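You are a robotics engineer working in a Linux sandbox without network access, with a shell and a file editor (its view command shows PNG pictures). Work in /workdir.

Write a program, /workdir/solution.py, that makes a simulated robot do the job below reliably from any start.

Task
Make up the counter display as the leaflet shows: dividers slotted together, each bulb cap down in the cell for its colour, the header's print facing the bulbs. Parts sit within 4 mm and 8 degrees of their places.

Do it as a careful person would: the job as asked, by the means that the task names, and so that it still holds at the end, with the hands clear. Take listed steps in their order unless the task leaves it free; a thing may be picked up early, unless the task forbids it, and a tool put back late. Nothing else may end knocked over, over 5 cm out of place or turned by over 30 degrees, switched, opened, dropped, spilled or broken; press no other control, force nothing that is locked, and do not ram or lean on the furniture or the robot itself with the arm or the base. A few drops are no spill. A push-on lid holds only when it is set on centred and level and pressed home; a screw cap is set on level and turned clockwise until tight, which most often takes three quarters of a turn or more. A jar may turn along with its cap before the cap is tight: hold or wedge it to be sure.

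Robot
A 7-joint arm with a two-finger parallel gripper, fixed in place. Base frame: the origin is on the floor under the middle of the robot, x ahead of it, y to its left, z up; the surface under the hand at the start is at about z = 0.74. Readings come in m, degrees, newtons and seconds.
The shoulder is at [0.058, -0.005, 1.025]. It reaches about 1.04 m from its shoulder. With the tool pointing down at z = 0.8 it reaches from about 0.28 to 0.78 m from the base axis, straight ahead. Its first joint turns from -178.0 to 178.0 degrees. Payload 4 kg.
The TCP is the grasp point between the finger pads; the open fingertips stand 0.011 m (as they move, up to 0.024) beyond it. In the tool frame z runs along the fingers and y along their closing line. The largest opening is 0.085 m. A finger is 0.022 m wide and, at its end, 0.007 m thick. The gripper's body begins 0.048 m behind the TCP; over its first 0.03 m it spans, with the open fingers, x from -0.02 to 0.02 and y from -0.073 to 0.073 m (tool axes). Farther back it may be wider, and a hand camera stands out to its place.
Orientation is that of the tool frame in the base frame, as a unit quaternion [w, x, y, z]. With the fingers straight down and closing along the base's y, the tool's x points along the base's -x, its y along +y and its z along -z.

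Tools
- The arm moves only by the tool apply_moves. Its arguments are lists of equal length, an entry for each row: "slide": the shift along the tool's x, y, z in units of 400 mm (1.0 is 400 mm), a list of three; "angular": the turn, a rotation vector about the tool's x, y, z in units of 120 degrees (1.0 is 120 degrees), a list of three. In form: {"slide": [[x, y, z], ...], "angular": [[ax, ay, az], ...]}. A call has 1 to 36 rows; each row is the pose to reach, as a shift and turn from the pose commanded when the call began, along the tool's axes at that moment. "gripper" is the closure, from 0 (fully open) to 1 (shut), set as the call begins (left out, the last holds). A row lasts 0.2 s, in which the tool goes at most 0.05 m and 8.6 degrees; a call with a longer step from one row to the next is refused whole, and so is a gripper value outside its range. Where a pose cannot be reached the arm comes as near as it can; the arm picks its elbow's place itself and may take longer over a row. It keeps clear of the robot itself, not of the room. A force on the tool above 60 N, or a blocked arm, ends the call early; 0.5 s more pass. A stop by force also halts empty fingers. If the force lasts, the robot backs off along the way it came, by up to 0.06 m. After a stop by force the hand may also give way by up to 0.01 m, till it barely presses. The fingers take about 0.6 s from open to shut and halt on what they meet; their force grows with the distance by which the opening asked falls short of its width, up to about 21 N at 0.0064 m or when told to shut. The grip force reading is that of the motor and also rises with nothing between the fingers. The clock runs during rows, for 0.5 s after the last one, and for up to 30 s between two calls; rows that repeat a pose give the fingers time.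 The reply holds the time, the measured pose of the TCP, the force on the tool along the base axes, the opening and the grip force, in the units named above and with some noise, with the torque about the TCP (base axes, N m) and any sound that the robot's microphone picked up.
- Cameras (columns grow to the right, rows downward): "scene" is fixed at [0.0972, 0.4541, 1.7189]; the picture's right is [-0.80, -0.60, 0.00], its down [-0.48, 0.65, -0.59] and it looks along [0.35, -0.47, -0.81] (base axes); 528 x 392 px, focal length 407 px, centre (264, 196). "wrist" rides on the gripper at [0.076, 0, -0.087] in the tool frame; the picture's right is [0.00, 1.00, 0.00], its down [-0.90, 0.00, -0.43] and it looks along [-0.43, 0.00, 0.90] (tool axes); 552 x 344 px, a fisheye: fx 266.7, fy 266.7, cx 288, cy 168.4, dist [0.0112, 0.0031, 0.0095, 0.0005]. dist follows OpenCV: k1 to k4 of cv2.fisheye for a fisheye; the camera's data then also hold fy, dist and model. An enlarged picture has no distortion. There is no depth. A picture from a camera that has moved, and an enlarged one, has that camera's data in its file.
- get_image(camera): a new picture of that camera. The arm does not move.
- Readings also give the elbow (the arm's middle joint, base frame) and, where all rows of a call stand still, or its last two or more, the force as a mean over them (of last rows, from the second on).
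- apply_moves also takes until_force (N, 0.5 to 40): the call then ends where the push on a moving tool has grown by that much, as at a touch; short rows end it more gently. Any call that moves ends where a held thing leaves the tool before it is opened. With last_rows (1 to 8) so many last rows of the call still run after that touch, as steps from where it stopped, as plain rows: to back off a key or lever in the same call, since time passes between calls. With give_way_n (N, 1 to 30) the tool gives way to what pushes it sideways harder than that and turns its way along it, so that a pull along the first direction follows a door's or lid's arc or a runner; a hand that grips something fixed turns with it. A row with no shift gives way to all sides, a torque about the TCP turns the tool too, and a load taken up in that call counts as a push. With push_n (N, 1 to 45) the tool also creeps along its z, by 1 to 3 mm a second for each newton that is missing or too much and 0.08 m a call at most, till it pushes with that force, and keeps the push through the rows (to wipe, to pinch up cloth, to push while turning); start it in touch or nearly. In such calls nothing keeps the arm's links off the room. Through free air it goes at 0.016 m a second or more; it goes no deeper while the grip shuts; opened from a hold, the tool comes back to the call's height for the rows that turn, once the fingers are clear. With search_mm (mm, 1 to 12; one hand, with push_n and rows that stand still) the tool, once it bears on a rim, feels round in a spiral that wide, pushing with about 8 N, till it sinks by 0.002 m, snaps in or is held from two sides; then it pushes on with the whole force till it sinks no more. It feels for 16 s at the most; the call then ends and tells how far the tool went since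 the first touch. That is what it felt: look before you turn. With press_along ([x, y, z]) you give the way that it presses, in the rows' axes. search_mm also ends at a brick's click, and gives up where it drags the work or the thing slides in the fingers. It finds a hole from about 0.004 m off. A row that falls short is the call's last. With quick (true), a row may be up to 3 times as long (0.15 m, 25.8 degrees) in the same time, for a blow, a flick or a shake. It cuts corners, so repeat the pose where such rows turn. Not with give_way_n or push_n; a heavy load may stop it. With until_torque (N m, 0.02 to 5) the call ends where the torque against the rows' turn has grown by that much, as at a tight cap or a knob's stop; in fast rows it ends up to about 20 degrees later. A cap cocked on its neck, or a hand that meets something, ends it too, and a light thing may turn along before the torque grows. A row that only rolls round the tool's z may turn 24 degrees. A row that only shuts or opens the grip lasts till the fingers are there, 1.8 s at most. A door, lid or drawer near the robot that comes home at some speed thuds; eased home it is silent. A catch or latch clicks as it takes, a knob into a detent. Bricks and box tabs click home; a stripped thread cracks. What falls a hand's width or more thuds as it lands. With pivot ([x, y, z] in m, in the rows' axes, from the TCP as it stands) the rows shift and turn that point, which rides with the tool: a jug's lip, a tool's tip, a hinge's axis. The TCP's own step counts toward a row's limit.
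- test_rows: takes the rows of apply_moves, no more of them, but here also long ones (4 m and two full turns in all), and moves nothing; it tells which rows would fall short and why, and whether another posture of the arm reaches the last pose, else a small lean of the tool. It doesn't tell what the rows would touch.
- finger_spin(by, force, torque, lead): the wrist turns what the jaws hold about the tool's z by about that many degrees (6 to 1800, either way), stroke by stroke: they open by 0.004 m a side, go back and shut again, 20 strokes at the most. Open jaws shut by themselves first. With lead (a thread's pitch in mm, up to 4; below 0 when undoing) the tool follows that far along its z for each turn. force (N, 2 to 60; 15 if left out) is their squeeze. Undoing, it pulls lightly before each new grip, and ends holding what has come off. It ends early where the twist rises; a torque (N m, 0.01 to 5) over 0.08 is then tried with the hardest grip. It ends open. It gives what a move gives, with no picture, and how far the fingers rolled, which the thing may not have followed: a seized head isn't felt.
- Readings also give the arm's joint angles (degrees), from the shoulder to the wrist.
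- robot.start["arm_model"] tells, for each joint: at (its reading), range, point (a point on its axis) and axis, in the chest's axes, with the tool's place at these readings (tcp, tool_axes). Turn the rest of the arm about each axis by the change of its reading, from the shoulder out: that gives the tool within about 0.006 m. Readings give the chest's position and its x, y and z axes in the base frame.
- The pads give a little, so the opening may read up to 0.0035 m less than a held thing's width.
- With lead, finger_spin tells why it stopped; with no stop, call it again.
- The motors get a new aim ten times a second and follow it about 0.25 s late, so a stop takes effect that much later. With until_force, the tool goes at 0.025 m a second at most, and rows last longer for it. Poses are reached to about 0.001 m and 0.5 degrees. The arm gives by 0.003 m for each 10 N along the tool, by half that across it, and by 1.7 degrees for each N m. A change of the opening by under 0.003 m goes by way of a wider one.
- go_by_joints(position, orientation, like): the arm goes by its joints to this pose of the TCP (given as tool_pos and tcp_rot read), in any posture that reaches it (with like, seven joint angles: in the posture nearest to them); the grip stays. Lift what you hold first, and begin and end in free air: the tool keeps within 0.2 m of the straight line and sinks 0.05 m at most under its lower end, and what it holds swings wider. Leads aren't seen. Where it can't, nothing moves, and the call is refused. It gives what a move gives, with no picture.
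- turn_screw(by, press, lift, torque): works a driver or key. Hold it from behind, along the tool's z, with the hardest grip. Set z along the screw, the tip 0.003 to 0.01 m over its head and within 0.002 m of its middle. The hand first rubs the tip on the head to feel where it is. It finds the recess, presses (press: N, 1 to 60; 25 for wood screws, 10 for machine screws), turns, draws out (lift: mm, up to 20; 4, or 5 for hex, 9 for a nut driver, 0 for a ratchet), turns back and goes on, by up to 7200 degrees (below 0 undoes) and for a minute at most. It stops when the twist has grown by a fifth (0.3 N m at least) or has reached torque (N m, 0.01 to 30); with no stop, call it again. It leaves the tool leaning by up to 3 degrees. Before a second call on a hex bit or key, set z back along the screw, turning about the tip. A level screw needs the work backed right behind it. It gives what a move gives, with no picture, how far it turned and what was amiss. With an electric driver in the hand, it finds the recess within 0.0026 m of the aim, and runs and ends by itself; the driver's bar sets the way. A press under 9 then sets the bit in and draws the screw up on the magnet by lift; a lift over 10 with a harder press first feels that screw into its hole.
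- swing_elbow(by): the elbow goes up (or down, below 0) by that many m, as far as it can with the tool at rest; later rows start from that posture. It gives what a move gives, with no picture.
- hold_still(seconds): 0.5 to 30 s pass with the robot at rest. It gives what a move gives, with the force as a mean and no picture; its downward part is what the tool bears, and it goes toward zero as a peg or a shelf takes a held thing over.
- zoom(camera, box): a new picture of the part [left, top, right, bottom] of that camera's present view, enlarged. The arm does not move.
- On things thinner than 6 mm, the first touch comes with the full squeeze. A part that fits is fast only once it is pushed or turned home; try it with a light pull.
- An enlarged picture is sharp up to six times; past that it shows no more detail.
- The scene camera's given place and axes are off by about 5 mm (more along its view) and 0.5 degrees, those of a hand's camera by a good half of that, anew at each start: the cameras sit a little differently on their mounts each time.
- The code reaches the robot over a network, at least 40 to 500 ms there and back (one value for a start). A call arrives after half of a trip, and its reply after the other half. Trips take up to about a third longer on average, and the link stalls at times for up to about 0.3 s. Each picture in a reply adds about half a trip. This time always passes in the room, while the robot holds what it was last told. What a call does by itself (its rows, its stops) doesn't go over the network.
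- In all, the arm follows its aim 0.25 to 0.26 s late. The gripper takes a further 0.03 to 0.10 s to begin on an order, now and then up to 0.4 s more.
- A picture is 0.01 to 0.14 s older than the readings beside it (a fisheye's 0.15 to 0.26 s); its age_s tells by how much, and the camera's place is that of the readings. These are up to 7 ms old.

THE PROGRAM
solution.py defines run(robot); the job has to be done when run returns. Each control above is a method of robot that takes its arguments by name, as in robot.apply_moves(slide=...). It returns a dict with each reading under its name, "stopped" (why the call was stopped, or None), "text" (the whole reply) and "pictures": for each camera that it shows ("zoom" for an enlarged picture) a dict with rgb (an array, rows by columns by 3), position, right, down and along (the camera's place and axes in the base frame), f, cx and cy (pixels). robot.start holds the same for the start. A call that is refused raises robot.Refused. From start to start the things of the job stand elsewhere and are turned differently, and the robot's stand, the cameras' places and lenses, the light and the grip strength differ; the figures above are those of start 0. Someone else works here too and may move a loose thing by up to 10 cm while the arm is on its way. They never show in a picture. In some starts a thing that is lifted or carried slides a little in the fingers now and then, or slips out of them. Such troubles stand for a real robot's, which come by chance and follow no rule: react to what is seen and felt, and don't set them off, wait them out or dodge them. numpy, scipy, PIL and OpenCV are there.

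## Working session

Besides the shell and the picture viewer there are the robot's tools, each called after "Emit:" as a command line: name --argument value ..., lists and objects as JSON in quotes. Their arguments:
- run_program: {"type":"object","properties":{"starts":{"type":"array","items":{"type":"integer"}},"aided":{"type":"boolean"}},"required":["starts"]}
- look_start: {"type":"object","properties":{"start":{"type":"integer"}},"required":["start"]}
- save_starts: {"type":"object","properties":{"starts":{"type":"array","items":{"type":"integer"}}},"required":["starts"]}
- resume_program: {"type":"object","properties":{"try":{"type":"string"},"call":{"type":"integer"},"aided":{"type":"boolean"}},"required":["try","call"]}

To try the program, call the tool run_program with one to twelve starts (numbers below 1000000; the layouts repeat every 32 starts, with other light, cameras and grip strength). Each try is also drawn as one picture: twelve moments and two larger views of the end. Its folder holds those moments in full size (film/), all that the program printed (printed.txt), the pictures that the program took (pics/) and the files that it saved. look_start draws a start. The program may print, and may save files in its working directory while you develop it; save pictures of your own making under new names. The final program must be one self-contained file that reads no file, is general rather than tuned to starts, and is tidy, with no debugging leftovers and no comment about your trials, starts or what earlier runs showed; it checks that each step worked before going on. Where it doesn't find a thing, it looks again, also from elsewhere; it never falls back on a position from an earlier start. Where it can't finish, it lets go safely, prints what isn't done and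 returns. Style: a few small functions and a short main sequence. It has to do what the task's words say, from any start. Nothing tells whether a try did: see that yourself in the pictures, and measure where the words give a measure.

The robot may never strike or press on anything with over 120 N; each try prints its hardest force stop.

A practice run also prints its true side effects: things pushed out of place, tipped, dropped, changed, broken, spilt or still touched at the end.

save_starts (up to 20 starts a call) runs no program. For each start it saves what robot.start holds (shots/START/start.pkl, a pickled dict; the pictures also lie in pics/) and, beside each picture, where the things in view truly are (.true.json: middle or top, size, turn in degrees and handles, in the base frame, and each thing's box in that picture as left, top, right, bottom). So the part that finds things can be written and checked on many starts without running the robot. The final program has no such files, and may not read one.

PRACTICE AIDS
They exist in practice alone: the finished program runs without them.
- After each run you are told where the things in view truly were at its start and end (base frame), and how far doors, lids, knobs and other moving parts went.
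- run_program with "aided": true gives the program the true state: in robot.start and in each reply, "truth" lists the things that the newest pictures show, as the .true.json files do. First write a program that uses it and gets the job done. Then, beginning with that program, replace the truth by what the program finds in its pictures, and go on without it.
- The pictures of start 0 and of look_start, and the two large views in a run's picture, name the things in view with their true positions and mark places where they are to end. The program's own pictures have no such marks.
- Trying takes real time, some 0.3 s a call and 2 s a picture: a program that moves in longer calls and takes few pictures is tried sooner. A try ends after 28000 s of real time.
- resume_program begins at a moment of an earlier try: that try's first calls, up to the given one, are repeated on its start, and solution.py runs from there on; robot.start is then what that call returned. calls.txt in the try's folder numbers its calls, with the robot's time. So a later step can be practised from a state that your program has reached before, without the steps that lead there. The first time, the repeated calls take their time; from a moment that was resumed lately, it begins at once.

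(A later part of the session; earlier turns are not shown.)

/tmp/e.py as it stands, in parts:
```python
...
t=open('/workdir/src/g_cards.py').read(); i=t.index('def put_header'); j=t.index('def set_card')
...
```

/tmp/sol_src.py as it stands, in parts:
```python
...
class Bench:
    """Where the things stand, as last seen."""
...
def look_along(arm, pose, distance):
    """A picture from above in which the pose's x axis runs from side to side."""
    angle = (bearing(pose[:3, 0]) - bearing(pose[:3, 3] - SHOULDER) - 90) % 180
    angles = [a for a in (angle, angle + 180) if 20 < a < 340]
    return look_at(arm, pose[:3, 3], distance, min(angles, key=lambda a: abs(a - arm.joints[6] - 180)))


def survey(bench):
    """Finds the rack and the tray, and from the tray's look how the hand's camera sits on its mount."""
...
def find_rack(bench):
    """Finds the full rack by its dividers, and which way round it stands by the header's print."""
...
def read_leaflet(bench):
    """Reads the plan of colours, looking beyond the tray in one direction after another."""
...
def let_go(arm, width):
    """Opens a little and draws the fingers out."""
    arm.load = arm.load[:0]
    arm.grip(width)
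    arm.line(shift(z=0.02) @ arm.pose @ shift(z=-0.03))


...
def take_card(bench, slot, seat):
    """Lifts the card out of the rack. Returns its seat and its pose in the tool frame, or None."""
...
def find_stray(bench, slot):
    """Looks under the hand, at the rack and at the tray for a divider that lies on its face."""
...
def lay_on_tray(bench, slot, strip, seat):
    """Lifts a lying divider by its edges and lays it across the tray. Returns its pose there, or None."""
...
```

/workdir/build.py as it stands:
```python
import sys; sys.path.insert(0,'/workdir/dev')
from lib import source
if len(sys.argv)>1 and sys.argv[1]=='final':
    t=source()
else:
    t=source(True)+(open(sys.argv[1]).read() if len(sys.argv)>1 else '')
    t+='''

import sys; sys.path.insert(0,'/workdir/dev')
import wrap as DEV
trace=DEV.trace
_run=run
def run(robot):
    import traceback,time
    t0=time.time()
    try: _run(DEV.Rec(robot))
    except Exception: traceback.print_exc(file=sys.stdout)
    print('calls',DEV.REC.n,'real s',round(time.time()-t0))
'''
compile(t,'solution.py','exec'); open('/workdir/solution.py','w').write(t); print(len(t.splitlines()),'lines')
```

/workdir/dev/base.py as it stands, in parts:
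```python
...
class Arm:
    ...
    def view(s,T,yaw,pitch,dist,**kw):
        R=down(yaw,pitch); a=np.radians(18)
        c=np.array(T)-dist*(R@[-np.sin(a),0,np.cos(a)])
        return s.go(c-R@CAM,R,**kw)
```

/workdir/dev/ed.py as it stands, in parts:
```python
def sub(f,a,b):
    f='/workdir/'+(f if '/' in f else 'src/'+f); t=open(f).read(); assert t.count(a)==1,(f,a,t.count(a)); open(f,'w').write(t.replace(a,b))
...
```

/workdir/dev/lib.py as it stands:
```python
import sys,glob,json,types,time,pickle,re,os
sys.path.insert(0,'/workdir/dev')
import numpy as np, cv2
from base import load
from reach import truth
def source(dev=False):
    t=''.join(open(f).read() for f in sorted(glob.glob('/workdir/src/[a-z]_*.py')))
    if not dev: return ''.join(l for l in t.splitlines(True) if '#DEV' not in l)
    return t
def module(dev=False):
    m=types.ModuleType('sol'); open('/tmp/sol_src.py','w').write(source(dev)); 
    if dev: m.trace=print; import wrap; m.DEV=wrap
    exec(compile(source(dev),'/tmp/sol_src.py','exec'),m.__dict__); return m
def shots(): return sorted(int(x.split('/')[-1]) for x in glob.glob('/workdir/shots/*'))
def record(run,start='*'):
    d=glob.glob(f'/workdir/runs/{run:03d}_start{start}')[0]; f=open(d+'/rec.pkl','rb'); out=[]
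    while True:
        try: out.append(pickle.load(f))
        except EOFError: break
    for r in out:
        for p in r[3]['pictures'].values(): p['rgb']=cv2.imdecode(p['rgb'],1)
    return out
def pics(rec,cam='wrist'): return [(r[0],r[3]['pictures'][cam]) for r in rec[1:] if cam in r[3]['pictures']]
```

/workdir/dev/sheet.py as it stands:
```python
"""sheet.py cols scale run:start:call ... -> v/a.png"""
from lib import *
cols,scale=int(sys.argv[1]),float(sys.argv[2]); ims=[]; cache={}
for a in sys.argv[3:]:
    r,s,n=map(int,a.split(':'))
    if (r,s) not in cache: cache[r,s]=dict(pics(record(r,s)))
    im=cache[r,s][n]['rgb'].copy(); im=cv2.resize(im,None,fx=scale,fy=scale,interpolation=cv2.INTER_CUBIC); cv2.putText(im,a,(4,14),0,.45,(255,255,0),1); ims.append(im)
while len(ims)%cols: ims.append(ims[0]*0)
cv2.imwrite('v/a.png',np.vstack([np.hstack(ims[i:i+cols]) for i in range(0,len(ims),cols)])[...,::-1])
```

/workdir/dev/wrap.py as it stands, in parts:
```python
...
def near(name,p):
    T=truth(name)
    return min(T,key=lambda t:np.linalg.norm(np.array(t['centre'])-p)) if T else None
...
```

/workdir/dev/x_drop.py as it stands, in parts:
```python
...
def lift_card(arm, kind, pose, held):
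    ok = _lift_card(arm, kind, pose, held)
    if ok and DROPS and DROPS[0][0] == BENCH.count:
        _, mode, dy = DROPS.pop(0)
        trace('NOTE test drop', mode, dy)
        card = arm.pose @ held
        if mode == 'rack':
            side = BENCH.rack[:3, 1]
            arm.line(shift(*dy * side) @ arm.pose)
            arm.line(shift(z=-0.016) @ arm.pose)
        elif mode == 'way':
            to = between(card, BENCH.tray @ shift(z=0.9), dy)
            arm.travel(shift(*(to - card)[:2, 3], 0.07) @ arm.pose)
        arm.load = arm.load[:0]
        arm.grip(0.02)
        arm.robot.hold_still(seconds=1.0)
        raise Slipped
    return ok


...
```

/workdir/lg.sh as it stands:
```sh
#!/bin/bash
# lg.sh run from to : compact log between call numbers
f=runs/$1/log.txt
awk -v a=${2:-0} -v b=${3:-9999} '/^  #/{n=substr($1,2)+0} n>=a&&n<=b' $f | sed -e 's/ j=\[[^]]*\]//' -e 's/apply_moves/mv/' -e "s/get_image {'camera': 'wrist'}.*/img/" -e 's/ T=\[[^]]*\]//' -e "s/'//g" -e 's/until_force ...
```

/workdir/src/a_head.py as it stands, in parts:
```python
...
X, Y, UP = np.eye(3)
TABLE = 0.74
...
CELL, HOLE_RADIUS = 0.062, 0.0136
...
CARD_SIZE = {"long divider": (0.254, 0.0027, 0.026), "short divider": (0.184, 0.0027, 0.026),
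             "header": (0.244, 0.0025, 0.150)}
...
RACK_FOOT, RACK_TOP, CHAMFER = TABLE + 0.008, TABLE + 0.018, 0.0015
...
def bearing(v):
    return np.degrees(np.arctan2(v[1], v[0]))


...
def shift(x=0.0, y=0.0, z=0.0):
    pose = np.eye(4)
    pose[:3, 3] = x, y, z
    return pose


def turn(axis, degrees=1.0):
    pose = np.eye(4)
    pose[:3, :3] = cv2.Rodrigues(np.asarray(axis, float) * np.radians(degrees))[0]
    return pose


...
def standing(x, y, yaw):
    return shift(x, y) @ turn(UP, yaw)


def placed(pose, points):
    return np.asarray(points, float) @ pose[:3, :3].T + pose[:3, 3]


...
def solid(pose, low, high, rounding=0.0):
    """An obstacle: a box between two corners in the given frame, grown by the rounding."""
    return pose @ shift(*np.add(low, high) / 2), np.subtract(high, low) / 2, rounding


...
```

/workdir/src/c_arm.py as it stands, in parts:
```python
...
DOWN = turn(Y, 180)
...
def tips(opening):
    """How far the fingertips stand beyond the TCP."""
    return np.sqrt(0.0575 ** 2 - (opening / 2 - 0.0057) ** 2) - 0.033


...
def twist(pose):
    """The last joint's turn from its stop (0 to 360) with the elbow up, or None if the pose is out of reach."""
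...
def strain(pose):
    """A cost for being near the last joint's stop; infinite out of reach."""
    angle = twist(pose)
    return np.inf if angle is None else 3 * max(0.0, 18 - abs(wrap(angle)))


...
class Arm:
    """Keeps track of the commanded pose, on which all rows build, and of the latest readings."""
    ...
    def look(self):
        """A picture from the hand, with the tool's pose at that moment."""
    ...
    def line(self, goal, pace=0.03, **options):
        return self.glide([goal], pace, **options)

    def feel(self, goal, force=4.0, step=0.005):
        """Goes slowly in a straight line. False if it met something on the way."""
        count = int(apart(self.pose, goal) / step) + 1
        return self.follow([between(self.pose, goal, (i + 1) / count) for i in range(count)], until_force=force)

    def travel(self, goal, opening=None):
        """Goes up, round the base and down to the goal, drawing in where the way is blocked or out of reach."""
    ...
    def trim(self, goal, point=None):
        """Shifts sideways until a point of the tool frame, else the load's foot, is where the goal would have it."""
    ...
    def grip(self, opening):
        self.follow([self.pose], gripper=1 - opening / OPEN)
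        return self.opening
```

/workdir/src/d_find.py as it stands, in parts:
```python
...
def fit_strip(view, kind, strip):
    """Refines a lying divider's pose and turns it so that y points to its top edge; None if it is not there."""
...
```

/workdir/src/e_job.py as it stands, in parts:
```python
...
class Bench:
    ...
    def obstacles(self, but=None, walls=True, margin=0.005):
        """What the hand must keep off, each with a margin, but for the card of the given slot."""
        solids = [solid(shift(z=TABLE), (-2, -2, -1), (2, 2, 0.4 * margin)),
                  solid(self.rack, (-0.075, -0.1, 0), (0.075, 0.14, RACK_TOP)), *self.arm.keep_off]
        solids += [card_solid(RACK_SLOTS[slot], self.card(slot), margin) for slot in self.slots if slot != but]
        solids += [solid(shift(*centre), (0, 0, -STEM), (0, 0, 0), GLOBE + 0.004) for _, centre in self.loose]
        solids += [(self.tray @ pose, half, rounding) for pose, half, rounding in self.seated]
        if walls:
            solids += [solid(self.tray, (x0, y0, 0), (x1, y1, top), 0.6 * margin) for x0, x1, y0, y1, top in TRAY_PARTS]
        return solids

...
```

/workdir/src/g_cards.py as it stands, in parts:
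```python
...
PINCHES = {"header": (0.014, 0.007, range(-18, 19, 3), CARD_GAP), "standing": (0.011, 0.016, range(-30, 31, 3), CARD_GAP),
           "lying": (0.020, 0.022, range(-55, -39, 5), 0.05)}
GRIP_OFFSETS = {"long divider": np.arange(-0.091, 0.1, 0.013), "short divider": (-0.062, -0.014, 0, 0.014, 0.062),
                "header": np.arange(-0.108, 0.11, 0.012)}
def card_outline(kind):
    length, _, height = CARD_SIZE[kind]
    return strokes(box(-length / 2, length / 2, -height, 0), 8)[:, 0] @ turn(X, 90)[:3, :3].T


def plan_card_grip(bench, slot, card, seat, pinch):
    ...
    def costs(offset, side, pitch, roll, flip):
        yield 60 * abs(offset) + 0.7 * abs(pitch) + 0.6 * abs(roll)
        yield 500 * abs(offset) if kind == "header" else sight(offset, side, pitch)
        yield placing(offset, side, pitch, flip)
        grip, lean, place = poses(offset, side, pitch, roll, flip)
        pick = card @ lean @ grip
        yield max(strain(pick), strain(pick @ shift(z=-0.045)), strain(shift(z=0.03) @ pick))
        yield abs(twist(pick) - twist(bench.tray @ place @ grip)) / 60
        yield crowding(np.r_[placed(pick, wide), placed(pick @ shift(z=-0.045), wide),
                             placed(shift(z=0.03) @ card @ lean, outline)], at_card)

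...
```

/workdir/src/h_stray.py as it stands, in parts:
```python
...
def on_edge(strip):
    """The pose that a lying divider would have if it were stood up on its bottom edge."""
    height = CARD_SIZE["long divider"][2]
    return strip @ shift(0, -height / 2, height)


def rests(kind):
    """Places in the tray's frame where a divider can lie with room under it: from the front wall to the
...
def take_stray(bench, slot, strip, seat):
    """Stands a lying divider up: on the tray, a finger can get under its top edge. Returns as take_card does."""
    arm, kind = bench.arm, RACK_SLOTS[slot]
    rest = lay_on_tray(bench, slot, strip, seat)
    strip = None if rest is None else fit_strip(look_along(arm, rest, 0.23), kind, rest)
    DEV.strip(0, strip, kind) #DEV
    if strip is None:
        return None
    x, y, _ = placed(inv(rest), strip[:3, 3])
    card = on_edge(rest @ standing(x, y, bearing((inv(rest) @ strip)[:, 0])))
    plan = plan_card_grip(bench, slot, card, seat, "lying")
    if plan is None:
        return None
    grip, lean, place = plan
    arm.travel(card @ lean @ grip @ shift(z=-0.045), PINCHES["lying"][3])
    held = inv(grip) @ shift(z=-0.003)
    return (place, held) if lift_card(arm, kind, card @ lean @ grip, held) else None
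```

```bash
cd /workdir && cat dev/ed.py && python - <<'EOF'
import sys; sys.path.insert(0,'dev')
from ed import *
sub('e_job.py','''        solids = [solid(shift(z=TABLE), (-2, -2, -1), (2, 2, 0.4 * margin)),
                  solid(self.rack, (-0.075, -0.1, 0), (0.075, 0.14, RACK_TOP)), *self.arm.keep_off]
''','''        solids = [solid(shift(z=TABLE), (-2, -2, -1), (2, 2, 0.4 * margin)), *self.arm.keep_off]
''')
sub('h_stray.py','''    length, _, height = CARD_SIZE[kind]
    places = rests(kind)
''','''    solids.append(solid(bench.rack, (-0.075, -0.1, 0), (0.075, 0.14, RACK_TOP)))
    (length, _, height), places = CARD_SIZE[kind], rests(kind)
''')
sub('g_cards.py','''           "lying": (0.020, 0.022, range(-55, -39, 5), 0.05)}
''','''           "lying": (0.012, 0.027, (-50, -45, -40), 0.03)}
SCOOP = shift(0, 0.007, -0.011)  # from where a lying divider is pinched to where a finger gets under its top edge
''')
sub('g_cards.py','''        pick = card @ lean @ grip
''','''        pick = card @ lean @ (SCOOP if pinch == "lying" else shift()) @ grip
''')
sub('h_stray.py','''    arm.travel(card @ lean @ grip @ shift(z=-0.045), PINCHES["lying"][3])
    held = inv(grip) @ shift(z=-0.003)
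    return (place, held) if lift_card(arm, kind, card @ lean @ grip, held) else None
''','''    under = card @ lean @ SCOOP @ grip
    arm.travel(under @ shift(z=-0.04), PINCHES["lying"][3])
    arm.feel(under)
    arm.trim(under, np.zeros(3))
    return (place, inv(grip)) if lift_card(arm, kind, card @ lean @ grip, inv(grip)) else None
''')
sub('h_stray.py','return strip @ shift(0, -height / 2, height)','return strip @ shift(0, -height / 2, height - 0.001)')
EOF
sed -i 's/            arm.line(shift(z=-0.016) @ arm.pose)/            c = shift(*card[:3, 3] + dy * side); arm.line(shift(z=-0.016) @ c @ turn(BENCH.rack[:3, 0], -1500 * dy) @ inv(c) @ arm.pose)/' dev/x_drop.py; cd dev; python t_stray.py 7 5 14 1 | cut -c1-200; cd ..; python build.py dev/x_drop.py
```

```text
def sub(f,a,b):
    f='/workdir/'+(f if '/' in f else 'src/'+f); t=open(f).read(); assert t.count(a)==1,(f,a,t.count(a)); open(f,'w').write(t.replace(a,b))
def cut(f,a,b,new):
    f='/workdir/'+(f if '/' in f else 'src/'+f); t=open(f).read(); assert t.count(a)==1,(f,a,t.count(a)); i=t.index(a); j=t.index(b,i+1) if b else len(t); open(f,'w').write(t[:i]+new+t[j:])
7 -114 p0:36 | -114 p0:11 | -125 p0:35 | -114 p0:18 | -90 p0:9 | -90 p0:30 | -90 p0:9 | 90 p0:30 | -90 p0:9 | -90 p0:9 35s
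5 -114 p0:36 | -114 p0:11 | 114 p0:37 | -114 p0:18 | -90 p0:9 | 90 p0:30 | -90 p0:9 | 90 p0:30 | -90 p0:9 | -90 p0:9 23s
14 114 p0:36 | -125 p0:12 | NONE | -125 p0:19 | -90 p0:9 | -90 p0:30 | -90 p0:9 | -90 p0:30 | -90 p0:9 | -90 p0:9 58s
1 114 p0:36 | -114 p0:11 | 114 p16:42 | -114 p-8:22 | 90 p0:9 | -90 p0:30 | 90 p0:9 | -90 p0:30 | 90 p0:9 | -90 p0:9 27s
1393 lines
```

Emit:
run_program --starts '[7,5]' --aided true

```text
start 7: the program ran to its end; ended at 440 s after 204 calls; force stops 0; side effects: none; picture: runs/022_start7/film.png
truly, at the start (base frame, m): display tray middle [0.425, -0.065, 0.769], turned -89.0 degrees; long divider middle [0.525, 0.227, 0.761], turned -80.0 degrees; long divider middle [0.567, 0.234, 0.761], turned -80.0 degrees; short divider middle [0.401, 0.205, 0.761], turned -80.0 degrees; short divider middle [0.443, 0.213, 0.761], turned -80.0 degrees; short divider middle [0.484, 0.22, 0.761], turned -80.0 degrees; header card middle [0.606, 0.241, 0.823], turned -80.0 degrees; yellow party bulb middle [0.548, -0.519, 0.776], turned -36.0 degrees; blue party bulb middle [0.55, -0.403, 0.776], turned 61.0 degrees; green party bulb middle [0.617, -0.22, 0.776], turned -157.0 degrees; red party bulb middle [0.573, 0.016, 0.776], turned -111.0 degrees; blue party bulb middle [0.275, -0.359, 0.776], turned -64.0 degrees; green party bulb middle [0.441, -0.44, 0.78], turned -90.0 degrees; red party bulb middle [0.264, -0.224, 0.776], turned 136.0 degrees; yellow party bulb middle [0.44, -0.316, 0.78], turned -90.0 degrees; green party bulb middle [0.248, -0.134, 0.776], turned 45.0 degrees
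truly, at the end (base frame, m): display tray middle [0.425, -0.065, 0.769], turned -89.0 degrees; long divider middle [0.425, -0.113, 0.79], turned -2.0 degrees; long divider middle [0.587, 0.235, 0.753], turned -80.0 degrees; short divider middle [0.401, 0.205, 0.761], turned -80.0 degrees; short divider middle [0.443, 0.213, 0.761], turned -80.0 degrees; short divider middle [0.484, 0.22, 0.761], turned -80.0 degrees; header card middle [0.612, 0.242, 0.823], turned -80.0 degrees; yellow party bulb middle [0.548, -0.519, 0.776], turned -36.0 degrees; blue party bulb middle [0.55, -0.403, 0.776], turned 61.0 degrees; green party bulb middle [0.617, -0.22, 0.776], turned -157.0 degrees; red party bulb middle [0.573, 0.016, 0.776], turned -111.0 degrees; blue party bulb middle [0.275, -0.359, 0.776], turned -64.0 degrees; green party bulb middle [0.441, -0.44, 0.78], turned -90.0 degrees; red party bulb middle [0.264, -0.224, 0.776], turned 136.0 degrees; yellow party bulb middle [0.44, -0.316, 0.78], turned -90.0 degrees; green party bulb middle [0.248, -0.134, 0.776], turned 45.0 degrees
UNFINISHED a long divider could not be taken
long divider [ 48.    3.1 790. ] 90 87.0
long divider [-297.1  171.1  753. ] 109 9.0
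short divider [-270.4  -15.4  761. ] 0 9.0
short divider [-277.6   26.7  761. ] 0 9.0
short divider [-283.9   67.9  761. ] 0 9.0
calls 204 real s 347

start 5: the program ran to its end; ended at 423 s after 186 calls; force stops 0; side effects: none; picture: runs/022_start5/film.png
truly, at the start (base frame, m): display tray middle [0.461, 0.092, 0.769], turned -91.0 degrees; long divider middle [0.537, 0.397, 0.761], turned -87.0 degrees; long divider middle [0.579, 0.399, 0.761], turned -87.0 degrees; short divider middle [0.412, 0.39, 0.761], turned -87.0 degrees; short divider middle [0.454, 0.393, 0.761], turned -87.0 degrees; short divider middle [0.496, 0.395, 0.761], turned -87.0 degrees; header card middle [0.619, 0.401, 0.823], turned -87.0 degrees; yellow party bulb middle [0.745, -0.208, 0.776], turned 79.0 degrees; blue party bulb middle [0.324, -0.352, 0.776], turned 151.0 degrees; green party bulb middle [0.321, -0.251, 0.776], turned -60.0 degrees; red party bulb middle [0.642, 0.128, 0.776], turned 84.0 degrees; blue party bulb middle [0.475, -0.235, 0.78], turned -91.0 degrees; green party bulb middle [0.71, -0.313, 0.776], turned 20.0 degrees; red party bulb middle [0.371, -0.095, 0.776], turned 28.0 degrees; yellow party bulb middle [0.664, 0.0, 0.776], turned 142.0 degrees; green party bulb middle [0.627, -0.245, 0.776], turned 137.0 degrees
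truly, at the end (base frame, m): display tray middle [0.461, 0.092, 0.769], turned -91.0 degrees; long divider middle [0.46, 0.058, 0.79], turned -178.0 degrees; long divider middle [0.579, 0.399, 0.761], turned -87.0 degrees; short divider middle [0.412, 0.39, 0.761], turned -87.0 degrees; short divider middle [0.454, 0.393, 0.761], turned -87.0 degrees; short divider middle [0.496, 0.395, 0.761], turned -87.0 degrees; header card middle [0.625, 0.401, 0.823], turned -87.0 degrees; yellow party bulb middle [0.745, -0.208, 0.776], turned 79.0 degrees; blue party bulb middle [0.324, -0.352, 0.776], turned 151.0 degrees; green party bulb middle [0.321, -0.251, 0.776], turned -60.0 degrees; red party bulb middle [0.642, 0.128, 0.776], turned 84.0 degrees; blue party bulb middle [0.475, -0.235, 0.78], turned -91.0 degrees; green party bulb middle [0.71, -0.313, 0.776], turned 20.0 degrees; red party bulb middle [0.371, -0.095, 0.776], turned 28.0 degrees; yellow party bulb middle [0.664, 0.0, 0.776], turned 142.0 degrees; green party bulb middle [0.627, -0.245, 0.776], turned 137.0 degrees
UNFINISHED a long divider could not be taken
long divider [ 34.    3.5 790. ] 90 -87.0
long divider [-309.   116.5  761. ] 0 4.0
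short divider [-297.1  -50.3  761. ] 0 4.0
short divider [-300.8   -8.4  761. ] 0 4.0
short divider [-303.6   33.6  761. ] 0 4.0
calls 186 real s 329
```

```bash
cd /workdir && F='^  #[0-9]+ (img)|tray fit|   end |card fit|rack \[|useless'; ./lg.sh 022_start7 20 72 150 | grep -v -E "$F"; echo; ./lg.sh 022_start5 48 62 150 | grep -v -E "$F"; python dev/ev.py 22
```

```text
  #20 mv {gripper: 1.0, rows: 1} t=46.9 p=[0.5171, 0.2775, 0.7869] F=[-0.5, -0.4, -1.4] w=0.0025 g=22.9  
  #21 mv {rows: 7} t=49.0 p=[0.5163, 0.2771, 0.8172] F=[-0.5, -0.5, -0.9] w=0.0025 g=23.7  
NOTE test drop rack 0.007
  #22 mv {rows: 4} t=50.4 p=[0.5237, 0.2784, 0.817] F=[0.4, 0.1, 0.1] w=0.0025 g=23.6  
  #23 mv {rows: 5} t=52.1 p=[0.5257, 0.2797, 0.8007] F=[-0.2, -0.5, -0.2] w=0.0025 g=23.3  
  #24 mv {gripper: 0.765, rows: 1} t=53.1 p=[0.5257, 0.2797, 0.8009] F=[0.4, 0.6, -0.5] w=0.02 g=0.0  
  #25 hold_still {seconds: 1.0} t=54.8 p=[0.5258, 0.2798, 0.801] F=[-0.2, -0.1, 0.6] w=0.02 g=0.0  
NOTE card slipped
  #26 mv {gripper: 0.776, rows: 1} t=55.6 p=[0.5258, 0.2797, 0.801] F=[0.9, 0.0, 0.9] w=0.02 g=0.2  
  #27 mv {rows: 5} t=57.3 p=[0.5323, 0.2805, 0.8507] F=[-1.1, -0.2, -0.6] w=0.02 g=0.0  
  #28 mv {rows: 18} t=61.6 p=[0.5232, 0.2792, 1.0218] F=[-0.6, 0.5, -1.1] w=0.02 g=0.1  
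   stray 0.7471539 [0.5451 0.2317 0.758 ]
  #30 mv {rows: 7} t=67.0 p=[0.5143, 0.2243, 0.8979] F=[-1.6, -0.6, 0.1] w=0.02 g=0.2  
   strip fit [-0.0029 -0.0007  0.0007 -1.939  -0.0943  0.0198] [0.875  1.     1.     0.9167] [np.float32(0.01635781), np.float32(0.52336526)]
NOTE strip 0.82 [0.544 0.229 0.759] top toward 13 slope -1.9
   TRUE strip err mm [-2.9  0.2 -1.8] {name: long divider, centre: [0.544, 0.232, 0.757], size: [0.254, 0.003, 0.026], yaw: -77.0, tilt: 90, foot_top_
GRIP ((0.05199999999999996), 180, 0, -40, 0) 27.89836471213646
GRIP ((-0.052000000000000005), 0, 0, -40, 0) 28.282479399687205
GRIP ((0.05199999999999996), 180, 0, -40, 0) 27.901335062562897
GRIP ((-0.052000000000000005), 0, 0, -40, 0) 28.29184840105811
GRIP ((-0.125), -16, 0, 1) 20.839735192062495
  #32 mv {gripper: 0.635, rows: 20} t=75.4 p=[0.5102, 0.3666, 0.8151] F=[0.3, 0.2, 0.1] w=0.0307 g=0.0  
  #33 mv {rows: 2} t=76.5 p=[0.5132, 0.3663, 0.8163] F=[-0.3, -0.3, -0.6] w=0.0307 g=0.2  
  #34 mv {uf: 3.0, rows: 14} t=79.9 p=[0.5163, 0.3573, 0.7779] F=[0.0, 1.1, 0.9] w=0.0307 g=0.1  
  #35 mv {gripper: 1.0, rows: 1} t=81.0 p=[0.5163, 0.3574, 0.7781] F=[-0.8, 0.4, -0.1] w=0.026 g=28.8  
  #36 mv {rows: 8} t=83.3 p=[0.5163, 0.3574, 0.812] F=[-0.8, -0.5, -0.6] w=0.026 g=28.2  
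  #37 mv {rows: 22} t=88.4 p=[0.5569, -0.1009, 0.8646] F=[0.0, 0.1, -0.2] w=0.026 g=28.8  
   held None tray [0.0006 0.0004]
   TRUE held divider moved in hand mm (tool axes) [ -1.7  -1.  -12.2] left after look None tilt 90
  #39 mv {uf: 3.0, rows: 11} t=91.7 p=[0.5558, -0.1013, 0.8216] F=[0.7, 1.1, -0.2] w=0.026 g=28.3 stopped in row 11: force; the commanded pose now lie
  #40 mv {gripper: 0.588, rows: 1} t=92.7 p=[0.5569, -0.1021, 0.8215] F=[-0.2, 0.3, -0.9] w=0.0349 g=0.0  
  #41 mv {rows: 5} t=94.4 p=[0.5625, -0.1012, 0.8709] F=[0.0, 0.8, 0.2] w=0.0349 g=0.1  
  #42 mv {rows: 18} t=98.7 p=[0.4277, -0.0738, 0.9297] F=[-0.2, -0.1, 0.8] w=0.0349 g=0.0  
   strip fit [-0.0023 -0.0008  0.003   0.0665 -0.0951  0.0231] [1.     1.     1.     0.9583] [np.float32(0.37640923), np.float32(0.02205649)]
NOTE strip 0.0 [ 0.429 -0.105  0.793] top toward -89 slope -5.2
   TRUE strip err mm [ 0.6 -0.5 -1.6] {name: long divider, centre: [0.429, -0.104, 0.791], size: [0.254, 0.003, 0.026], yaw: -179.0, tilt: 90, foot_to
GRIP ((-0.052000000000000005), 0, 0, -40, 0) 28.29082888395222
  #44 mv {gripper: 0.647, rows: 20} t=103.7 p=[0.4774, -0.1368, 0.8389] F=[-0.2, 0.4, 0.7] w=0.0302 g=0.1  
  #45 mv {uf: 4.0, rows: 8} t=106.0 p=[0.4811, -0.1134, 0.8093] F=[0.8, 0.2, -0.2] w=0.0302 g=0.1  
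  #46 mv {rows: 2} t=107.0 p=[0.4797, -0.1141, 0.8096] F=[-0.6, 0.1, -0.5] w=0.0302 g=0.1  
  #47 mv {rows: 2} t=108.1 p=[0.4795, -0.1126, 0.8096] F=[0.7, 0.0, -0.3] w=0.0302 g=0.1  
  #48 mv {uf: 4.0, rows: 3} t=109.3 p=[0.4803, -0.1146, 0.8222] F=[0.3, 0.3, -0.3] w=0.0302 g=0.0  
  #49 mv {gripper: 1.0, rows: 1} t=110.4 p=[0.4803, -0.1146, 0.822] F=[-0.9, -0.3, -1.0] w=0.0001 g=23.2  
  #50 mv {gripper: 0.645, rows: 1} t=111.4 p=[0.4804, -0.1146, 0.8221] F=[0.7, 0.2, 0.0] w=0.0301 g=0.0  
  #51 mv {rows: 5} t=113.1 p=[0.4783, -0.1342, 0.8657] F=[0.2, -0.4, -0.6] w=0.0301 g=0.0  
  #52 mv {rows: 11} t=116.0 p=[0.4685, -0.136, 1.0223] F=[-0.2, -0.1, 0.1] w=0.0301 g=0.1  
   stray 0.7112052 [ 0.4557 -0.0948  0.79  ]
  #54 mv {rows: 15} t=122.3 p=[0.4597, -0.126, 0.9299] F=[1.1, -0.2, 0.3] w=0.0301 g=0.0  
   strip fit [-0.0075 -0.0004  0.0015 -4.4289  1.6027  0.0221] [0.9583 1.     1.     1.    ] [np.float32(0.033031523), np.float32(0.4326284)]
NOTE strip 0.74 [ 0.43  -0.098  0.792] top toward -85 slope -4.4
   TRUE strip err mm [ 1.3 -0.8 -0.4] {name: long divider, centre: [0.429, -0.097, 0.791], size: [0.254, 0.003, 0.026], yaw: -175.0, tilt: 90, foot_to
GRIP ((0.05199999999999996), 180, 0, -40, 0) 27.896418346458848
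GRIP ((-0.052000000000000005), 0, 0, -40, 0) 28.286381770334835
GRIP ((0.05199999999999996), 180, 0, -40, 0) 27.899711138993418
GRIP ((-0.052000000000000005), 0, 0, -40, 0) 28.29575098428767
GRIP ((0.0), 0, 0, 0) 0.0
  #56 mv {gripper: 0.635, rows: 19} t=127.4 p=[0.4261, -0.0952, 0.8474] F=[-0.4, -0.5, 0.1] w=0.0309 g=0.1  
  #57 mv {rows: 2} t=128.4 p=[0.426, -0.0986, 0.8469] F=[-0.1, 0.0, -0.5] w=0.0309 g=0.0  
  #58 mv {rows: 2} t=129.5 p=[0.426, -0.0972, 0.8468] F=[-0.6, -0.2, 0.4] w=0.0309 g=0.0  
  #59 mv {uf: 3.0, rows: 14} t=132.9 p=[0.4272, -0.0989, 0.8064] F=[0.6, 0.7, 0.2] w=0.0309 g=0.1  
  #60 mv {gripper: 1.0, rows: 1} t=134.0 p=[0.4271, -0.099, 0.8065] F=[0.1, 0.4, 0.3] w=0.0262 g=28.8  
  #61 mv {rows: 8} t=136.2 p=[0.4275, -0.0983, 0.8431] F=[0.2, -0.3, -0.1] w=0.0262 g=28.8  
  #62 mv {rows: 20} t=140.9 p=[0.4273, -0.1031, 0.9692] F=[-0.4, -0.3, -0.3] w=0.0262 g=28.3  
  #63 mv {rows: 12} t=144.0 p=[0.4245, -0.1055, 0.8522] F=[0.6, 0.2, -1.3] w=0.0262 g=29.0  
   held None tray [-0.0004 -0.0001]
   TRUE held divider moved in hand mm (tool axes) [  0.8   0.1 -11.7] left after look None tilt 90
  #65 mv {uf: 3.0, rows: 11} t=147.4 p=[0.4272, -0.1049, 0.8066] F=[-0.3, 0.4, 1.3] w=0.0262 g=28.9 stopped in row 11: force; the commanded pose now l
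  #66 mv {gripper: 0.588, rows: 1} t=148.5 p=[0.4275, -0.105, 0.8065] F=[0.3, -0.9, 0.2] w=0.0347 g=0.1  
  #67 mv {rows: 5} t=150.2 p=[0.4239, -0.1042, 0.8573] F=[-1.0, 0.2, 0.6] w=0.0347 g=0.0  
  #68 mv {rows: 18} t=154.4 p=[0.4264, -0.0731, 0.9287] F=[0.7, -0.9, -0.4] w=0.0347 g=0.1  
   strip fit [ 0.0028 -0.0002  0.0024  0.8566  0.6704  0.0266] [1.     1.     0.9583 1.    ] [np.float32(0.36147922), np.float32(0.0147506595)]
NOTE strip 0.0 [ 0.43  -0.105  0.792] top toward 92 slope 4.3
   TRUE strip err mm [-2.   0.2 -1. ] {name: long divider, centre: [0.428, -0.105, 0.791], size: [0.254, 0.003, 0.026], yaw: 2.0, tilt: 90, foot_top_z
GRIP ((0.05199999999999996), 180, 0, -40, 0) 27.901637607481415
  #70 mv {gripper: 0.647, rows: 20} t=159.4 p=[0.4771, -0.067, 0.8403] F=[0.7, 0.0, 0.7] w=0.0297 g=0.1  
  #71 mv {uf: 4.0, rows: 9} t=161.9 p=[0.4804, -0.0935, 0.8092] F=[1.0, -0.2, -0.3] w=0.0297 g=0.0  
  #72 mv {rows: 2} t=162.9 p=[0.4798, -0.0927, 0.8091] F=[-0.8, -0.6, -0.3] w=0.0297 g=0.0  

  #48 mv {uf: 4.0, rows: 3} t=115.4 p=[0.5107, 0.0396, 0.8228] F=[-0.3, -0.8, -0.6] w=0.03 g=0.0  
  #49 mv {gripper: 1.0, rows: 1} t=116.7 p=[0.5107, 0.0396, 0.8226] F=[-0.7, -0.3, 0.3] w=0.0001 g=17.9  
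  #50 mv {gripper: 0.647, rows: 1} t=117.9 p=[0.5107, 0.0396, 0.8226] F=[0.4, -0.6, -0.8] w=0.0302 g=0.0  
  #51 mv {rows: 5} t=119.7 p=[0.5081, 0.0195, 0.8662] F=[0.4, -0.1, 0.2] w=0.0302 g=0.1  
  #52 mv {rows: 11} t=122.7 p=[0.4985, 0.018, 1.0214] F=[0.1, 0.1, -0.3] w=0.0302 g=0.1  
   stray 0.74805444 [0.4593 0.0574 0.79  ]
  #54 mv {rows: 16} t=129.5 p=[0.4593, 0.088, 0.9296] F=[-0.4, 0.9, 0.6] w=0.0302 g=0.0  
   strip fit [-0.0068 -0.0009  0.0022 -4.8098 -0.6554  0.0179] [1.     0.9583 1.     0.9583] [np.float32(0.023376971), np.float32(0.46894908)]
NOTE strip 0.86 [0.461 0.058 0.792] top toward -88 slope -4.8
   TRUE strip err mm [ 0.8  0.1 -2.2] {name: long divider, centre: [0.46, 0.058, 0.79], size: [0.254, 0.003, 0.026], yaw: -178.0, tilt: 90, foot_top_z
GRIP ((0.05199999999999996), 180, 0, -40, 0) 28.394282178797443
GRIP ((-0.052000000000000005), 0, 0, -40, 0) 27.955917693143483
GRIP ((0.05199999999999996), 180, 0, -40, 0) 28.390739357258678
GRIP ((-0.052000000000000005), 0, 0, -40, 0) 27.95615444147153
GRIP ((0.0), 0, 0, 1) 0.0
  #56 mv {gripper: 0.635, rows: 19} t=134.9 p=[0.454, 0.0583, 0.8482] F=[-0.2, 0.0, -0.4] w=0.0306 g=0.0  
  #57 mv {rows: 2} t=136.0 p=[0.4562, 0.0577, 0.8482] F=[0.2, 0.7, -0.4] w=0.0306 g=0.0  
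  #58 mv {uf: 3.0, rows: 14} t=139.6 p=[0.46, 0.0575, 0.8084] F=[0.0, -0.9, -0.2] w=0.0306 g=0.0  
  #59 mv {gripper: 1.0, rows: 1} t=140.7 p=[0.4599, 0.0574, 0.8086] F=[0.3, -0.8, 0.0] w=0.0261 g=22.6  
  #60 mv {rows: 8} t=143.1 p=[0.4609, 0.0579, 0.8441] F=[-0.1, 0.4, -0.7] w=0.0261 g=22.4  
  #61 mv {rows: 4} t=144.6 p=[0.4589, 0.0518, 0.8551] F=[0.8, -0.6, 0.9] w=0.0261 g=22.6  
   held None tray [-0.0006 -0.0007]
   TRUE held divider moved in hand mm (tool axes) [ -1.3   0.  -12.2] left after look None tilt 89
022_start5 (0 puts): #22 test drop rack 0.007; #26 card slipped; #32 strip 0.82 [0.554 0.397 0.759] top toward 6 slope -1.1; #39 slid divider [ 2.   0.5 -1.8] tilt 90; #44 strip 0.0 [0.46  0.052 0.792] top toward -91 slope -4.8; #55 strip 0.86 [0.461 0.058 0.792] top toward -88 slope -4.8; #62 slid divider [ -1.3   0.  -12.2] tilt 89; #67 strip 0.0 [0.459 0.051 0.792] top toward -91 slope -4.8; #77 strip 0.85 [0.459 0.058 0.792] top toward -87 slope -4.4; #83 slid divider [ -0.1   0.5 -12.2] tilt 90; #88 strip 0.0 [0.46  0.051 0.792] top toward -91 slope -4.4; #99 strip 0.87 [0.461 0.057 0.792] top toward -88 slope -3.9; #107 slid divider [ -1.5   0.5 -12.3] tilt 90; #112 strip 0.0 [0.458 0.053 0.792] top toward -91 slope -4.6; #122 strip 0.85 [0.458 0.06  0.792] top toward -88 slope -4.5; #129 slid divider [ -0.6  -0.1 -12.4] tilt 89; #134 strip 0.0 [0.46  0.051 0.792] top toward -91 slope -4.9; #145 strip 0.86 [0.46  0.058 0.792] top toward -88 slope -4.3; #152 slid divider [ -1.   -0.1 -11.5] tilt 89; #157 strip 0.0 [0.458 0.052 0.792] top toward -91 slope -5.0; #167 strip 0.85 [0.458 0.058 0.792] top toward -89 slope -5.1; #173 slid divider [ -0.9  -0.3 -11.2] tilt 90; #178 strip 0.0 [0.46  0.051 0.792] top toward -91 slope -4.9
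022_start7 (0 puts): #21 test drop rack 0.007; #25 card slipped; #31 strip 0.82 [0.544 0.229 0.759] top toward 13 slope -1.9; #38 slid divider [ -1.7  -1.  -12.2] tilt 90; #43 strip 0.0 [ 0.429 -0.105  0.793] top toward -89 slope -5.2; #55 strip 0.74 [ 0.43  -0.098  0.792] top toward -85 slope -4.4; #64 slid divider [  0.8   0.1 -11.7] tilt 90; #69 strip 0.0 [ 0.43  -0.105  0.792] top toward 92 slope 4.3; #80 strip 0.78 [ 0.429 -0.112  0.792] top toward 88 slope 4.6; #90 slid divider [  1.    0.1 -11.7] tilt 90; #95 strip 0.0 [ 0.426 -0.106  0.792] top toward 92 slope 4.7; #107 strip 0.77 [ 0.425 -0.112  0.792] top toward 89 slope 4.8; #117 slid divider [  0.5   0.3 -11.9] tilt 89; #122 strip 0.0 [ 0.427 -0.105  0.792] top toward 92 slope 5.0; #134 strip 0.76 [ 0.427 -0.114  0.792] top toward 87 slope 4.1; #142 slid divider [ -2.4  -0.5 -11.4] tilt 88; #147 strip 0.0 [ 0.425 -0.105  0.792] top toward 92 slope 4.5; #158 strip 0.75 [ 0.425 -0.11   0.792] top toward 89 slope 4.8; #167 slid divider [  1.9   0.6 -12.3] tilt 90; #172 strip 0.0 [ 0.426 -0.105  0.792] top toward 92 slope 4.7; #183 strip 0.79 [ 0.426 -0.108  0.792] top toward 90 slope 4.3; #191 slid divider [  0.6   0.4 -12.3] tilt 89; #196 strip 0.0 [ 0.426 -0.105  0.792] top toward 92 slope 4.6
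```

```bash
cd /workdir && cat > dev/x_pinch.py <<'EOF'


def run(robot):
    bench = Bench(Arm(robot)); arm = bench.arm
    survey(bench); read_leaflet(bench); find_rack(bench)
    slot, kind, seat = 0.042, "long divider", shift(0, CELL / 2, 0.788)
    take_card(bench, slot, seat)
    card = arm.pose; side = bench.rack[:3, 1]; c = shift(*card[:3, 3])
    arm.line(shift(*-0.012 * side) @ shift(z=-0.012) @ c @ turn(bench.rack[:3, 0], 14) @ inv(c) @ arm.pose)
    let_go(arm, 0.02)
    for method, theta, offset in VARIANTS:
        strip = find_stray(bench, slot)
        if strip is None: print('no strip'); return
        rest = lay_on_tray(bench, slot, strip, seat)
        strip = fit_strip(look_along(arm, rest, 0.23), kind, rest)
        x, y, _ = placed(inv(rest), strip[:3, 3])
        strip = rest @ standing(x, y, bearing((inv(rest) @ strip)[:, 0]))
        sign = np.sign(strip[2, 0]); B = strip @ shift(sign * offset, -0.013, 0)
        def hand(u, m, flip):
            return B @ turn(X, -theta) @ shift(0, m, u) @ turn(UP, flip) @ DOWN @ shift(z=-tips(0))
        flip = min((0, 180), key=lambda f: strain(hand(0, 0, f)) + abs((twist(hand(0, 0, f)) or 999) - 180) / 100)
        s, c = np.sin(np.radians(theta)), np.cos(np.radians(theta))
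        if method == 'scoop':
            w = 0.026; first = hand(0.026 * s - 0.016, 0.026 * c + 0.003 - w / 2, flip)
            arm.travel(first @ shift(z=-0.04), w); arm.feel(first); arm.trim(first, np.zeros(3))
            arm.feel(hand(0.012, 0, flip)); arm.grip(0); held = inv(hand(0.012, 0, flip)) @ B @ turn(X, -theta) @ shift(z=0.026)
        elif method == 'squeeze':
            w = 0.026 * c + 0.012; first = hand(-0.003, 0.013 * c, flip)
            arm.travel(first @ shift(z=-0.045), w); ok = arm.feel(first); arm.trim(first, np.zeros(3))
            for w in np.linspace(0.026 * c, 0.002, 4):
                arm.grip(w); arm.line(hand(-0.003, w / 2, flip))
            arm.grip(0); held = inv(hand(-0.003, 0.001, flip)) @ B @ turn(X, -theta) @ shift(z=0.026)
        elif method == 'once':
            w = 0.026 * c + 0.016; first = hand(0.0, 0.002, flip) ; w = 2 * (0.026 * c + 0.002)
            arm.travel(first @ shift(z=-0.045), w); ok = arm.feel(first); arm.trim(first, np.zeros(3))
            arm.grip(0); held = inv(first) @ B @ turn(X, -theta) @ shift(z=0.026)
        pinched = arm.pose; width = arm.opening; force = arm.force
        if width > 0.001:
            arm.line(shift(z=0.03) @ arm.pose, 0.008); view = arm.look(); t = DEV.near(kind, arm.pose[:3, 3]); m = placed(view.tool @ held, (0, 0, -0.013))
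            print(method, theta, offset, 'w', width, 'F', force, 'w2', arm.opening, 'err', ((np.array(t['centre']) - m) @ view.tool[:3, :3] * 1000).round(1), 'tilt', t['tilt'], t['foot_top_z'])
            arm.line(shift(z=0.003) @ pinched, 0.008)
        else:
            print(method, theta, offset, 'missed', force)
        arm.grip(0.03); arm.line(arm.pose @ shift(z=-0.04)); arm.line(shift(z=0.02) @ arm.pose)
VARIANTS = [('scoop', 45, 0.0), ('scoop', 55, 0.0), ('squeeze', 45, 0.0), ('squeeze', 50, 0.052), ('once', 45, 0.0), ('once', 50, 0.052)]
EOF
python build.py dev/x_pinch.py
```

```text
1397 lines
```

Emit:
run_program --starts '[7,5]' --aided true

```text
start 7: the program ran to its end; ended at 77 s after 33 calls; force stops 0; side effects: none; picture: runs/023_start7/film.png
truly, at the start (base frame, m): display tray middle [0.425, -0.065, 0.769], turned -89.0 degrees; long divider middle [0.525, 0.227, 0.761], turned -80.0 degrees; long divider middle [0.567, 0.234, 0.761], turned -80.0 degrees; short divider middle [0.401, 0.205, 0.761], turned -80.0 degrees; short divider middle [0.443, 0.213, 0.761], turned -80.0 degrees; short divider middle [0.484, 0.22, 0.761], turned -80.0 degrees; header card middle [0.606, 0.241, 0.823], turned -80.0 degrees; yellow party bulb middle [0.548, -0.519, 0.776], turned -36.0 degrees; blue party bulb middle [0.55, -0.403, 0.776], turned 61.0 degrees; green party bulb middle [0.617, -0.22, 0.776], turned -157.0 degrees; red party bulb middle [0.573, 0.016, 0.776], turned -111.0 degrees; blue party bulb middle [0.275, -0.359, 0.776], turned -64.0 degrees; green party bulb middle [0.441, -0.44, 0.78], turned -90.0 degrees; red party bulb middle [0.264, -0.224, 0.776], turned 136.0 degrees; yellow party bulb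 middle [0.44, -0.316, 0.78], turned -90.0 degrees; green party bulb middle [0.248, -0.134, 0.776], turned 45.0 degrees
truly, at the end (base frame, m): display tray middle [0.425, -0.065, 0.769], turned -89.0 degrees; long divider middle [0.502, 0.225, 0.761], turned -80.0 degrees; long divider middle [0.567, 0.234, 0.761], turned -80.0 degrees; short divider middle [0.401, 0.205, 0.761], turned -80.0 degrees; short divider middle [0.443, 0.213, 0.761], turned -80.0 degrees; short divider middle [0.484, 0.22, 0.761], turned -80.0 degrees; header card middle [0.606, 0.241, 0.823], turned -80.0 degrees; yellow party bulb middle [0.548, -0.519, 0.776], turned -36.0 degrees; blue party bulb middle [0.55, -0.403, 0.776], turned 61.0 degrees; green party bulb middle [0.617, -0.22, 0.776], turned -157.0 degrees; red party bulb middle [0.573, 0.016, 0.776], turned -111.0 degrees; blue party bulb middle [0.275, -0.359, 0.776], turned -64.0 degrees; green party bulb middle [0.441, -0.44, 0.78], turned -90.0 degrees; yellow party bulb middle [0.44, -0.316, 0.78], turned -90.0 degrees; yellow party bulb middle [0.338, -0.479, 0.776], turned -155.0 degrees; blue party bulb middle [0.379, -0.379, 0.78], turned -90.0 degrees
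Traceback (most recent call last):
  File "solution.py", line 1395, in run
    try: _run(DEV.Rec(robot))
         ~~~~^^^^^^^^^^^^^^^^
  File "solution.py", line 1355, in run
    strip = fit_strip(look_along(arm, rest, 0.23), kind, rest)
                      ~~~~~~~~~~^^^^^^^^^^^^^^^^^
  File "solution.py", line 733, in look_along
    angle = (bearing(pose[:3, 0]) - bearing(pose[:3, 3] - SHOULDER) - 90) % 180
                     ~~~~^^^^^^^
TypeError: 'NoneType' object is not subscriptable
calls 33 real s 64

start 5: the program ran to its end; ended at 83 s after 34 calls; force stops 0; side effects: none; picture: runs/023_start5/film.png
truly, at the start (base frame, m): display tray middle [0.461, 0.092, 0.769], turned -91.0 degrees; long divider middle [0.537, 0.397, 0.761], turned -87.0 degrees; long divider middle [0.579, 0.399, 0.761], turned -87.0 degrees; short divider middle [0.412, 0.39, 0.761], turned -87.0 degrees; short divider middle [0.454, 0.393, 0.761], turned -87.0 degrees; short divider middle [0.496, 0.395, 0.761], turned -87.0 degrees; header card middle [0.619, 0.401, 0.823], turned -87.0 degrees; yellow party bulb middle [0.745, -0.208, 0.776], turned 79.0 degrees; blue party bulb middle [0.324, -0.352, 0.776], turned 151.0 degrees; green party bulb middle [0.321, -0.251, 0.776], turned -60.0 degrees; red party bulb middle [0.642, 0.128, 0.776], turned 84.0 degrees; blue party bulb middle [0.475, -0.235, 0.78], turned -91.0 degrees; green party bulb middle [0.71, -0.313, 0.776], turned 20.0 degrees; red party bulb middle [0.371, -0.095, 0.776], turned 28.0 degrees; yellow party bulb middle [0.664, 0.0, 0.776], turned 142.0 degrees; green party bulb middle [0.627, -0.245, 0.776], turned 137.0 degrees
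truly, at the end (base frame, m): display tray middle [0.461, 0.092, 0.769], turned -91.0 degrees; long divider middle [0.523, 0.398, 0.761], turned -87.0 degrees; long divider middle [0.579, 0.399, 0.761], turned -87.0 degrees; short divider middle [0.412, 0.39, 0.761], turned -87.0 degrees; short divider middle [0.454, 0.393, 0.761], turned -87.0 degrees; short divider middle [0.496, 0.395, 0.761], turned -87.0 degrees; header card middle [0.619, 0.401, 0.823], turned -87.0 degrees; blue party bulb middle [0.324, -0.352, 0.776], turned 151.0 degrees; red party bulb middle [0.642, 0.128, 0.776], turned 84.0 degrees; blue party bulb middle [0.475, -0.235, 0.78], turned -91.0 degrees; red party bulb middle [0.371, -0.095, 0.776], turned 28.0 degrees; yellow party bulb middle [0.664, 0.0, 0.776], turned 142.0 degrees; green party bulb middle [0.627, -0.245, 0.776], turned 137.0 degrees; red party bulb middle [0.294, 0.063, 0.776], turned 20.0 degrees; yellow party bulb middle [0.685, -0.095, 0.776], turned 15.0 degrees; blue party bulb middle [0.296, -0.074, 0.776], turned -84.0 degrees
Traceback (most recent call last):
  File "solution.py", line 1395, in run
    try: _run(DEV.Rec(robot))
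         ~~~~^^^^^^^^^^^^^^^^
  File "solution.py", line 1355, in run
    strip = fit_strip(look_along(arm, rest, 0.23), kind, rest)
                      ~~~~~~~~~~^^^^^^^^^^^^^^^^^
  File "solution.py", line 733, in look_along
    angle = (bearing(pose[:3, 0]) - bearing(pose[:3, 3] - SHOULDER) - 90) % 180
                     ~~~~^^^^^^^
TypeError: 'NoneType' object is not subscriptable
calls 34 real s 63
```

```bash
cd /workdir && ./lg.sh 023_start7 22 40 200; ./lg.sh 023_start5 24 31 200;  python dev/sheet.py 3 1.0 23:7:$(grep -E '^  #.*get_image' runs/023_start7/log.txt | tail -2 | head -1 | sed -E 's/  #([0-9]+).*/\1/') 23:7:$(grep -E '^  #.*get_image' runs/023_start7/log.txt | tail -1 | sed -E 's/  #([0-9]+).*/\1/') 23:5:$(grep -E '^  #.*get_image' runs/023_start5/log.txt | tail -1 | sed -E 's/  #([0-9]+).*/\1/')
```

```text
  #22 mv {rows: 5} t=50.5 p=[0.5046, 0.2751, 0.8051] F=[0.5, 0.3, -0.8] w=0.0024 g=23.3  
  #23 mv {gripper: 0.765, rows: 1} t=51.5 p=[0.5046, 0.275, 0.8049] F=[-0.2, -0.5, -0.1] w=0.02 g=0.1  
  #24 mv {rows: 5} t=53.2 p=[0.4988, 0.2738, 0.853] F=[-0.2, 0.5, 0.1] w=0.02 g=0.1  
  #25 mv {rows: 18} t=57.5 p=[0.4873, 0.2736, 1.0205] F=[-0.2, 0.6, -0.3] w=0.02 g=0.1  
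  #26 img
   stray 0.8546045 [0.5052 0.2219 0.742 ]
  #27 mv {rows: 7} t=62.2 p=[0.4748, 0.2156, 0.8831] F=[0.1, -0.1, -0.2] w=0.02 g=0.0  
  #28 img
   strip fit [ 0.0054 -0.     -0.0011  1.3714  0.3165 -0.1033] [1.     0.5833 0.9583 0.5833] [np.float32(0.6106987), np.float32(0.023988932)]
NOTE strip 0.86 [0.506 0.225 0.757] top toward -170 slope -1.4
   TRUE strip err mm [-1.2 -0.4 -3. ] {name: long divider, centre: [0.507, 0.224, 0.754], size: [0.254, 0.003, 0.026], yaw: -80.0, tilt: 110, foot_top_z: [0.748, 0.759]}
GRIP ((0.05199999999999996), 180, 0, -40, 0) 27.897562048947457
GRIP ((-0.052000000000000005), 0, 0, -40, 0) 28.282634945072633
GRIP ((0.05199999999999996), 180, 0, -40, 0) 27.900521505643717
GRIP ((-0.052000000000000005), 0, 0, -40, 0) 28.29201611894264
   useless [False, False, False, False]
GRIP ((-0.11458333333333333), 0, 0, 1) 11.458333333333332
  #29 mv {gripper: 0.635, rows: 20} t=68.8 p=[0.5266, 0.1146, 0.8165] F=[0.8, -0.4, 0.1] w=0.0309 g=0.0  
  #30 mv {uf: 3.0, rows: 14} t=72.3 p=[0.5269, 0.1139, 0.7749] F=[1.4, 0.6, -0.1] w=0.0309 g=0.0  
  #31 mv {gripper: 1.0, rows: 1} t=73.3 p=[0.5257, 0.1131, 0.78] F=[-4.0, -1.9, 11.0] w=0.0083 g=29.0  
  #32 mv {gripper: 0.635, rows: 1} t=75.7 p=[0.5233, 0.1123, 0.7845] F=[-0.9, 0.0, -0.5] w=0.0311 g=0.0  
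  #33 mv {rows: 5} t=77.3 p=[0.5269, 0.1127, 0.8251] F=[0.4, 0.3, -0.6] w=0.0311 g=0.0  
  #24 mv {gripper: 0.765, rows: 1} t=57.3 p=[0.5233, 0.4471, 0.8041] F=[0.0, 1.4, 0.3] w=0.0203 g=0.1  
  #25 mv {rows: 5} t=59.0 p=[0.5162, 0.4476, 0.8536] F=[-0.2, -0.3, -0.8] w=0.0203 g=0.1  
  #26 mv {rows: 18} t=63.5 p=[0.5068, 0.4461, 1.0199] F=[-0.1, -0.6, -0.1] w=0.0203 g=0.0  
  #27 img
   stray 0.85382724 [0.5189 0.3942 0.742 ]
  #28 mv {rows: 7} t=68.4 p=[0.486, 0.3927, 0.8802] F=[-0.1, 0.0, 0.0] w=0.0203 g=0.1  
  #29 img
   strip fit [ 0.0036 -0.0026  0.0153 -0.2831 -0.3526 -0.1229] [1.     0.5    0.9167 0.5   ] [np.float32(0.71012473), np.float32(0.01695776)]
NOTE strip 0.82 [0.521 0.396 0.757] top toward -177 slope 0.3
   TRUE strip err mm [ 0.   0.3 -3.3] {name: long divider, centre: [0.521, 0.396, 0.754], size: [0.254, 0.003, 0.026], yaw: -87.0, tilt: 112, foot_top_z: [0.748, 0.761]}
GRIP ((0.05199999999999996), 180, 0, -40, 0) 28.395237760725315
GRIP ((-0.052000000000000005), 0, 0, -40, 0) 27.953893927732203
GRIP ((0.05199999999999996), 180, 0, -40, 0) 28.39163595817476
GRIP ((-0.052000000000000005), 0, 0, -40, 0) 27.954142779114566
   useless [False, False, False, False]
GRIP ((-0.11458333333333333), 0, 0, 1) 11.458333333333332
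  #30 mv {gripper: 0.635, rows: 20} t=74.9 p=[0.5273, 0.2806, 0.8114] F=[-0.6, -0.3, 0.2] w=0.0311 g=0.0  
  #31 mv {uf: 3.0, rows: 14} t=78.5 p=[0.5279, 0.282, 0.7722] F=[-0.3, 0.2, -0.1] w=0.0311 g=0.0  
```

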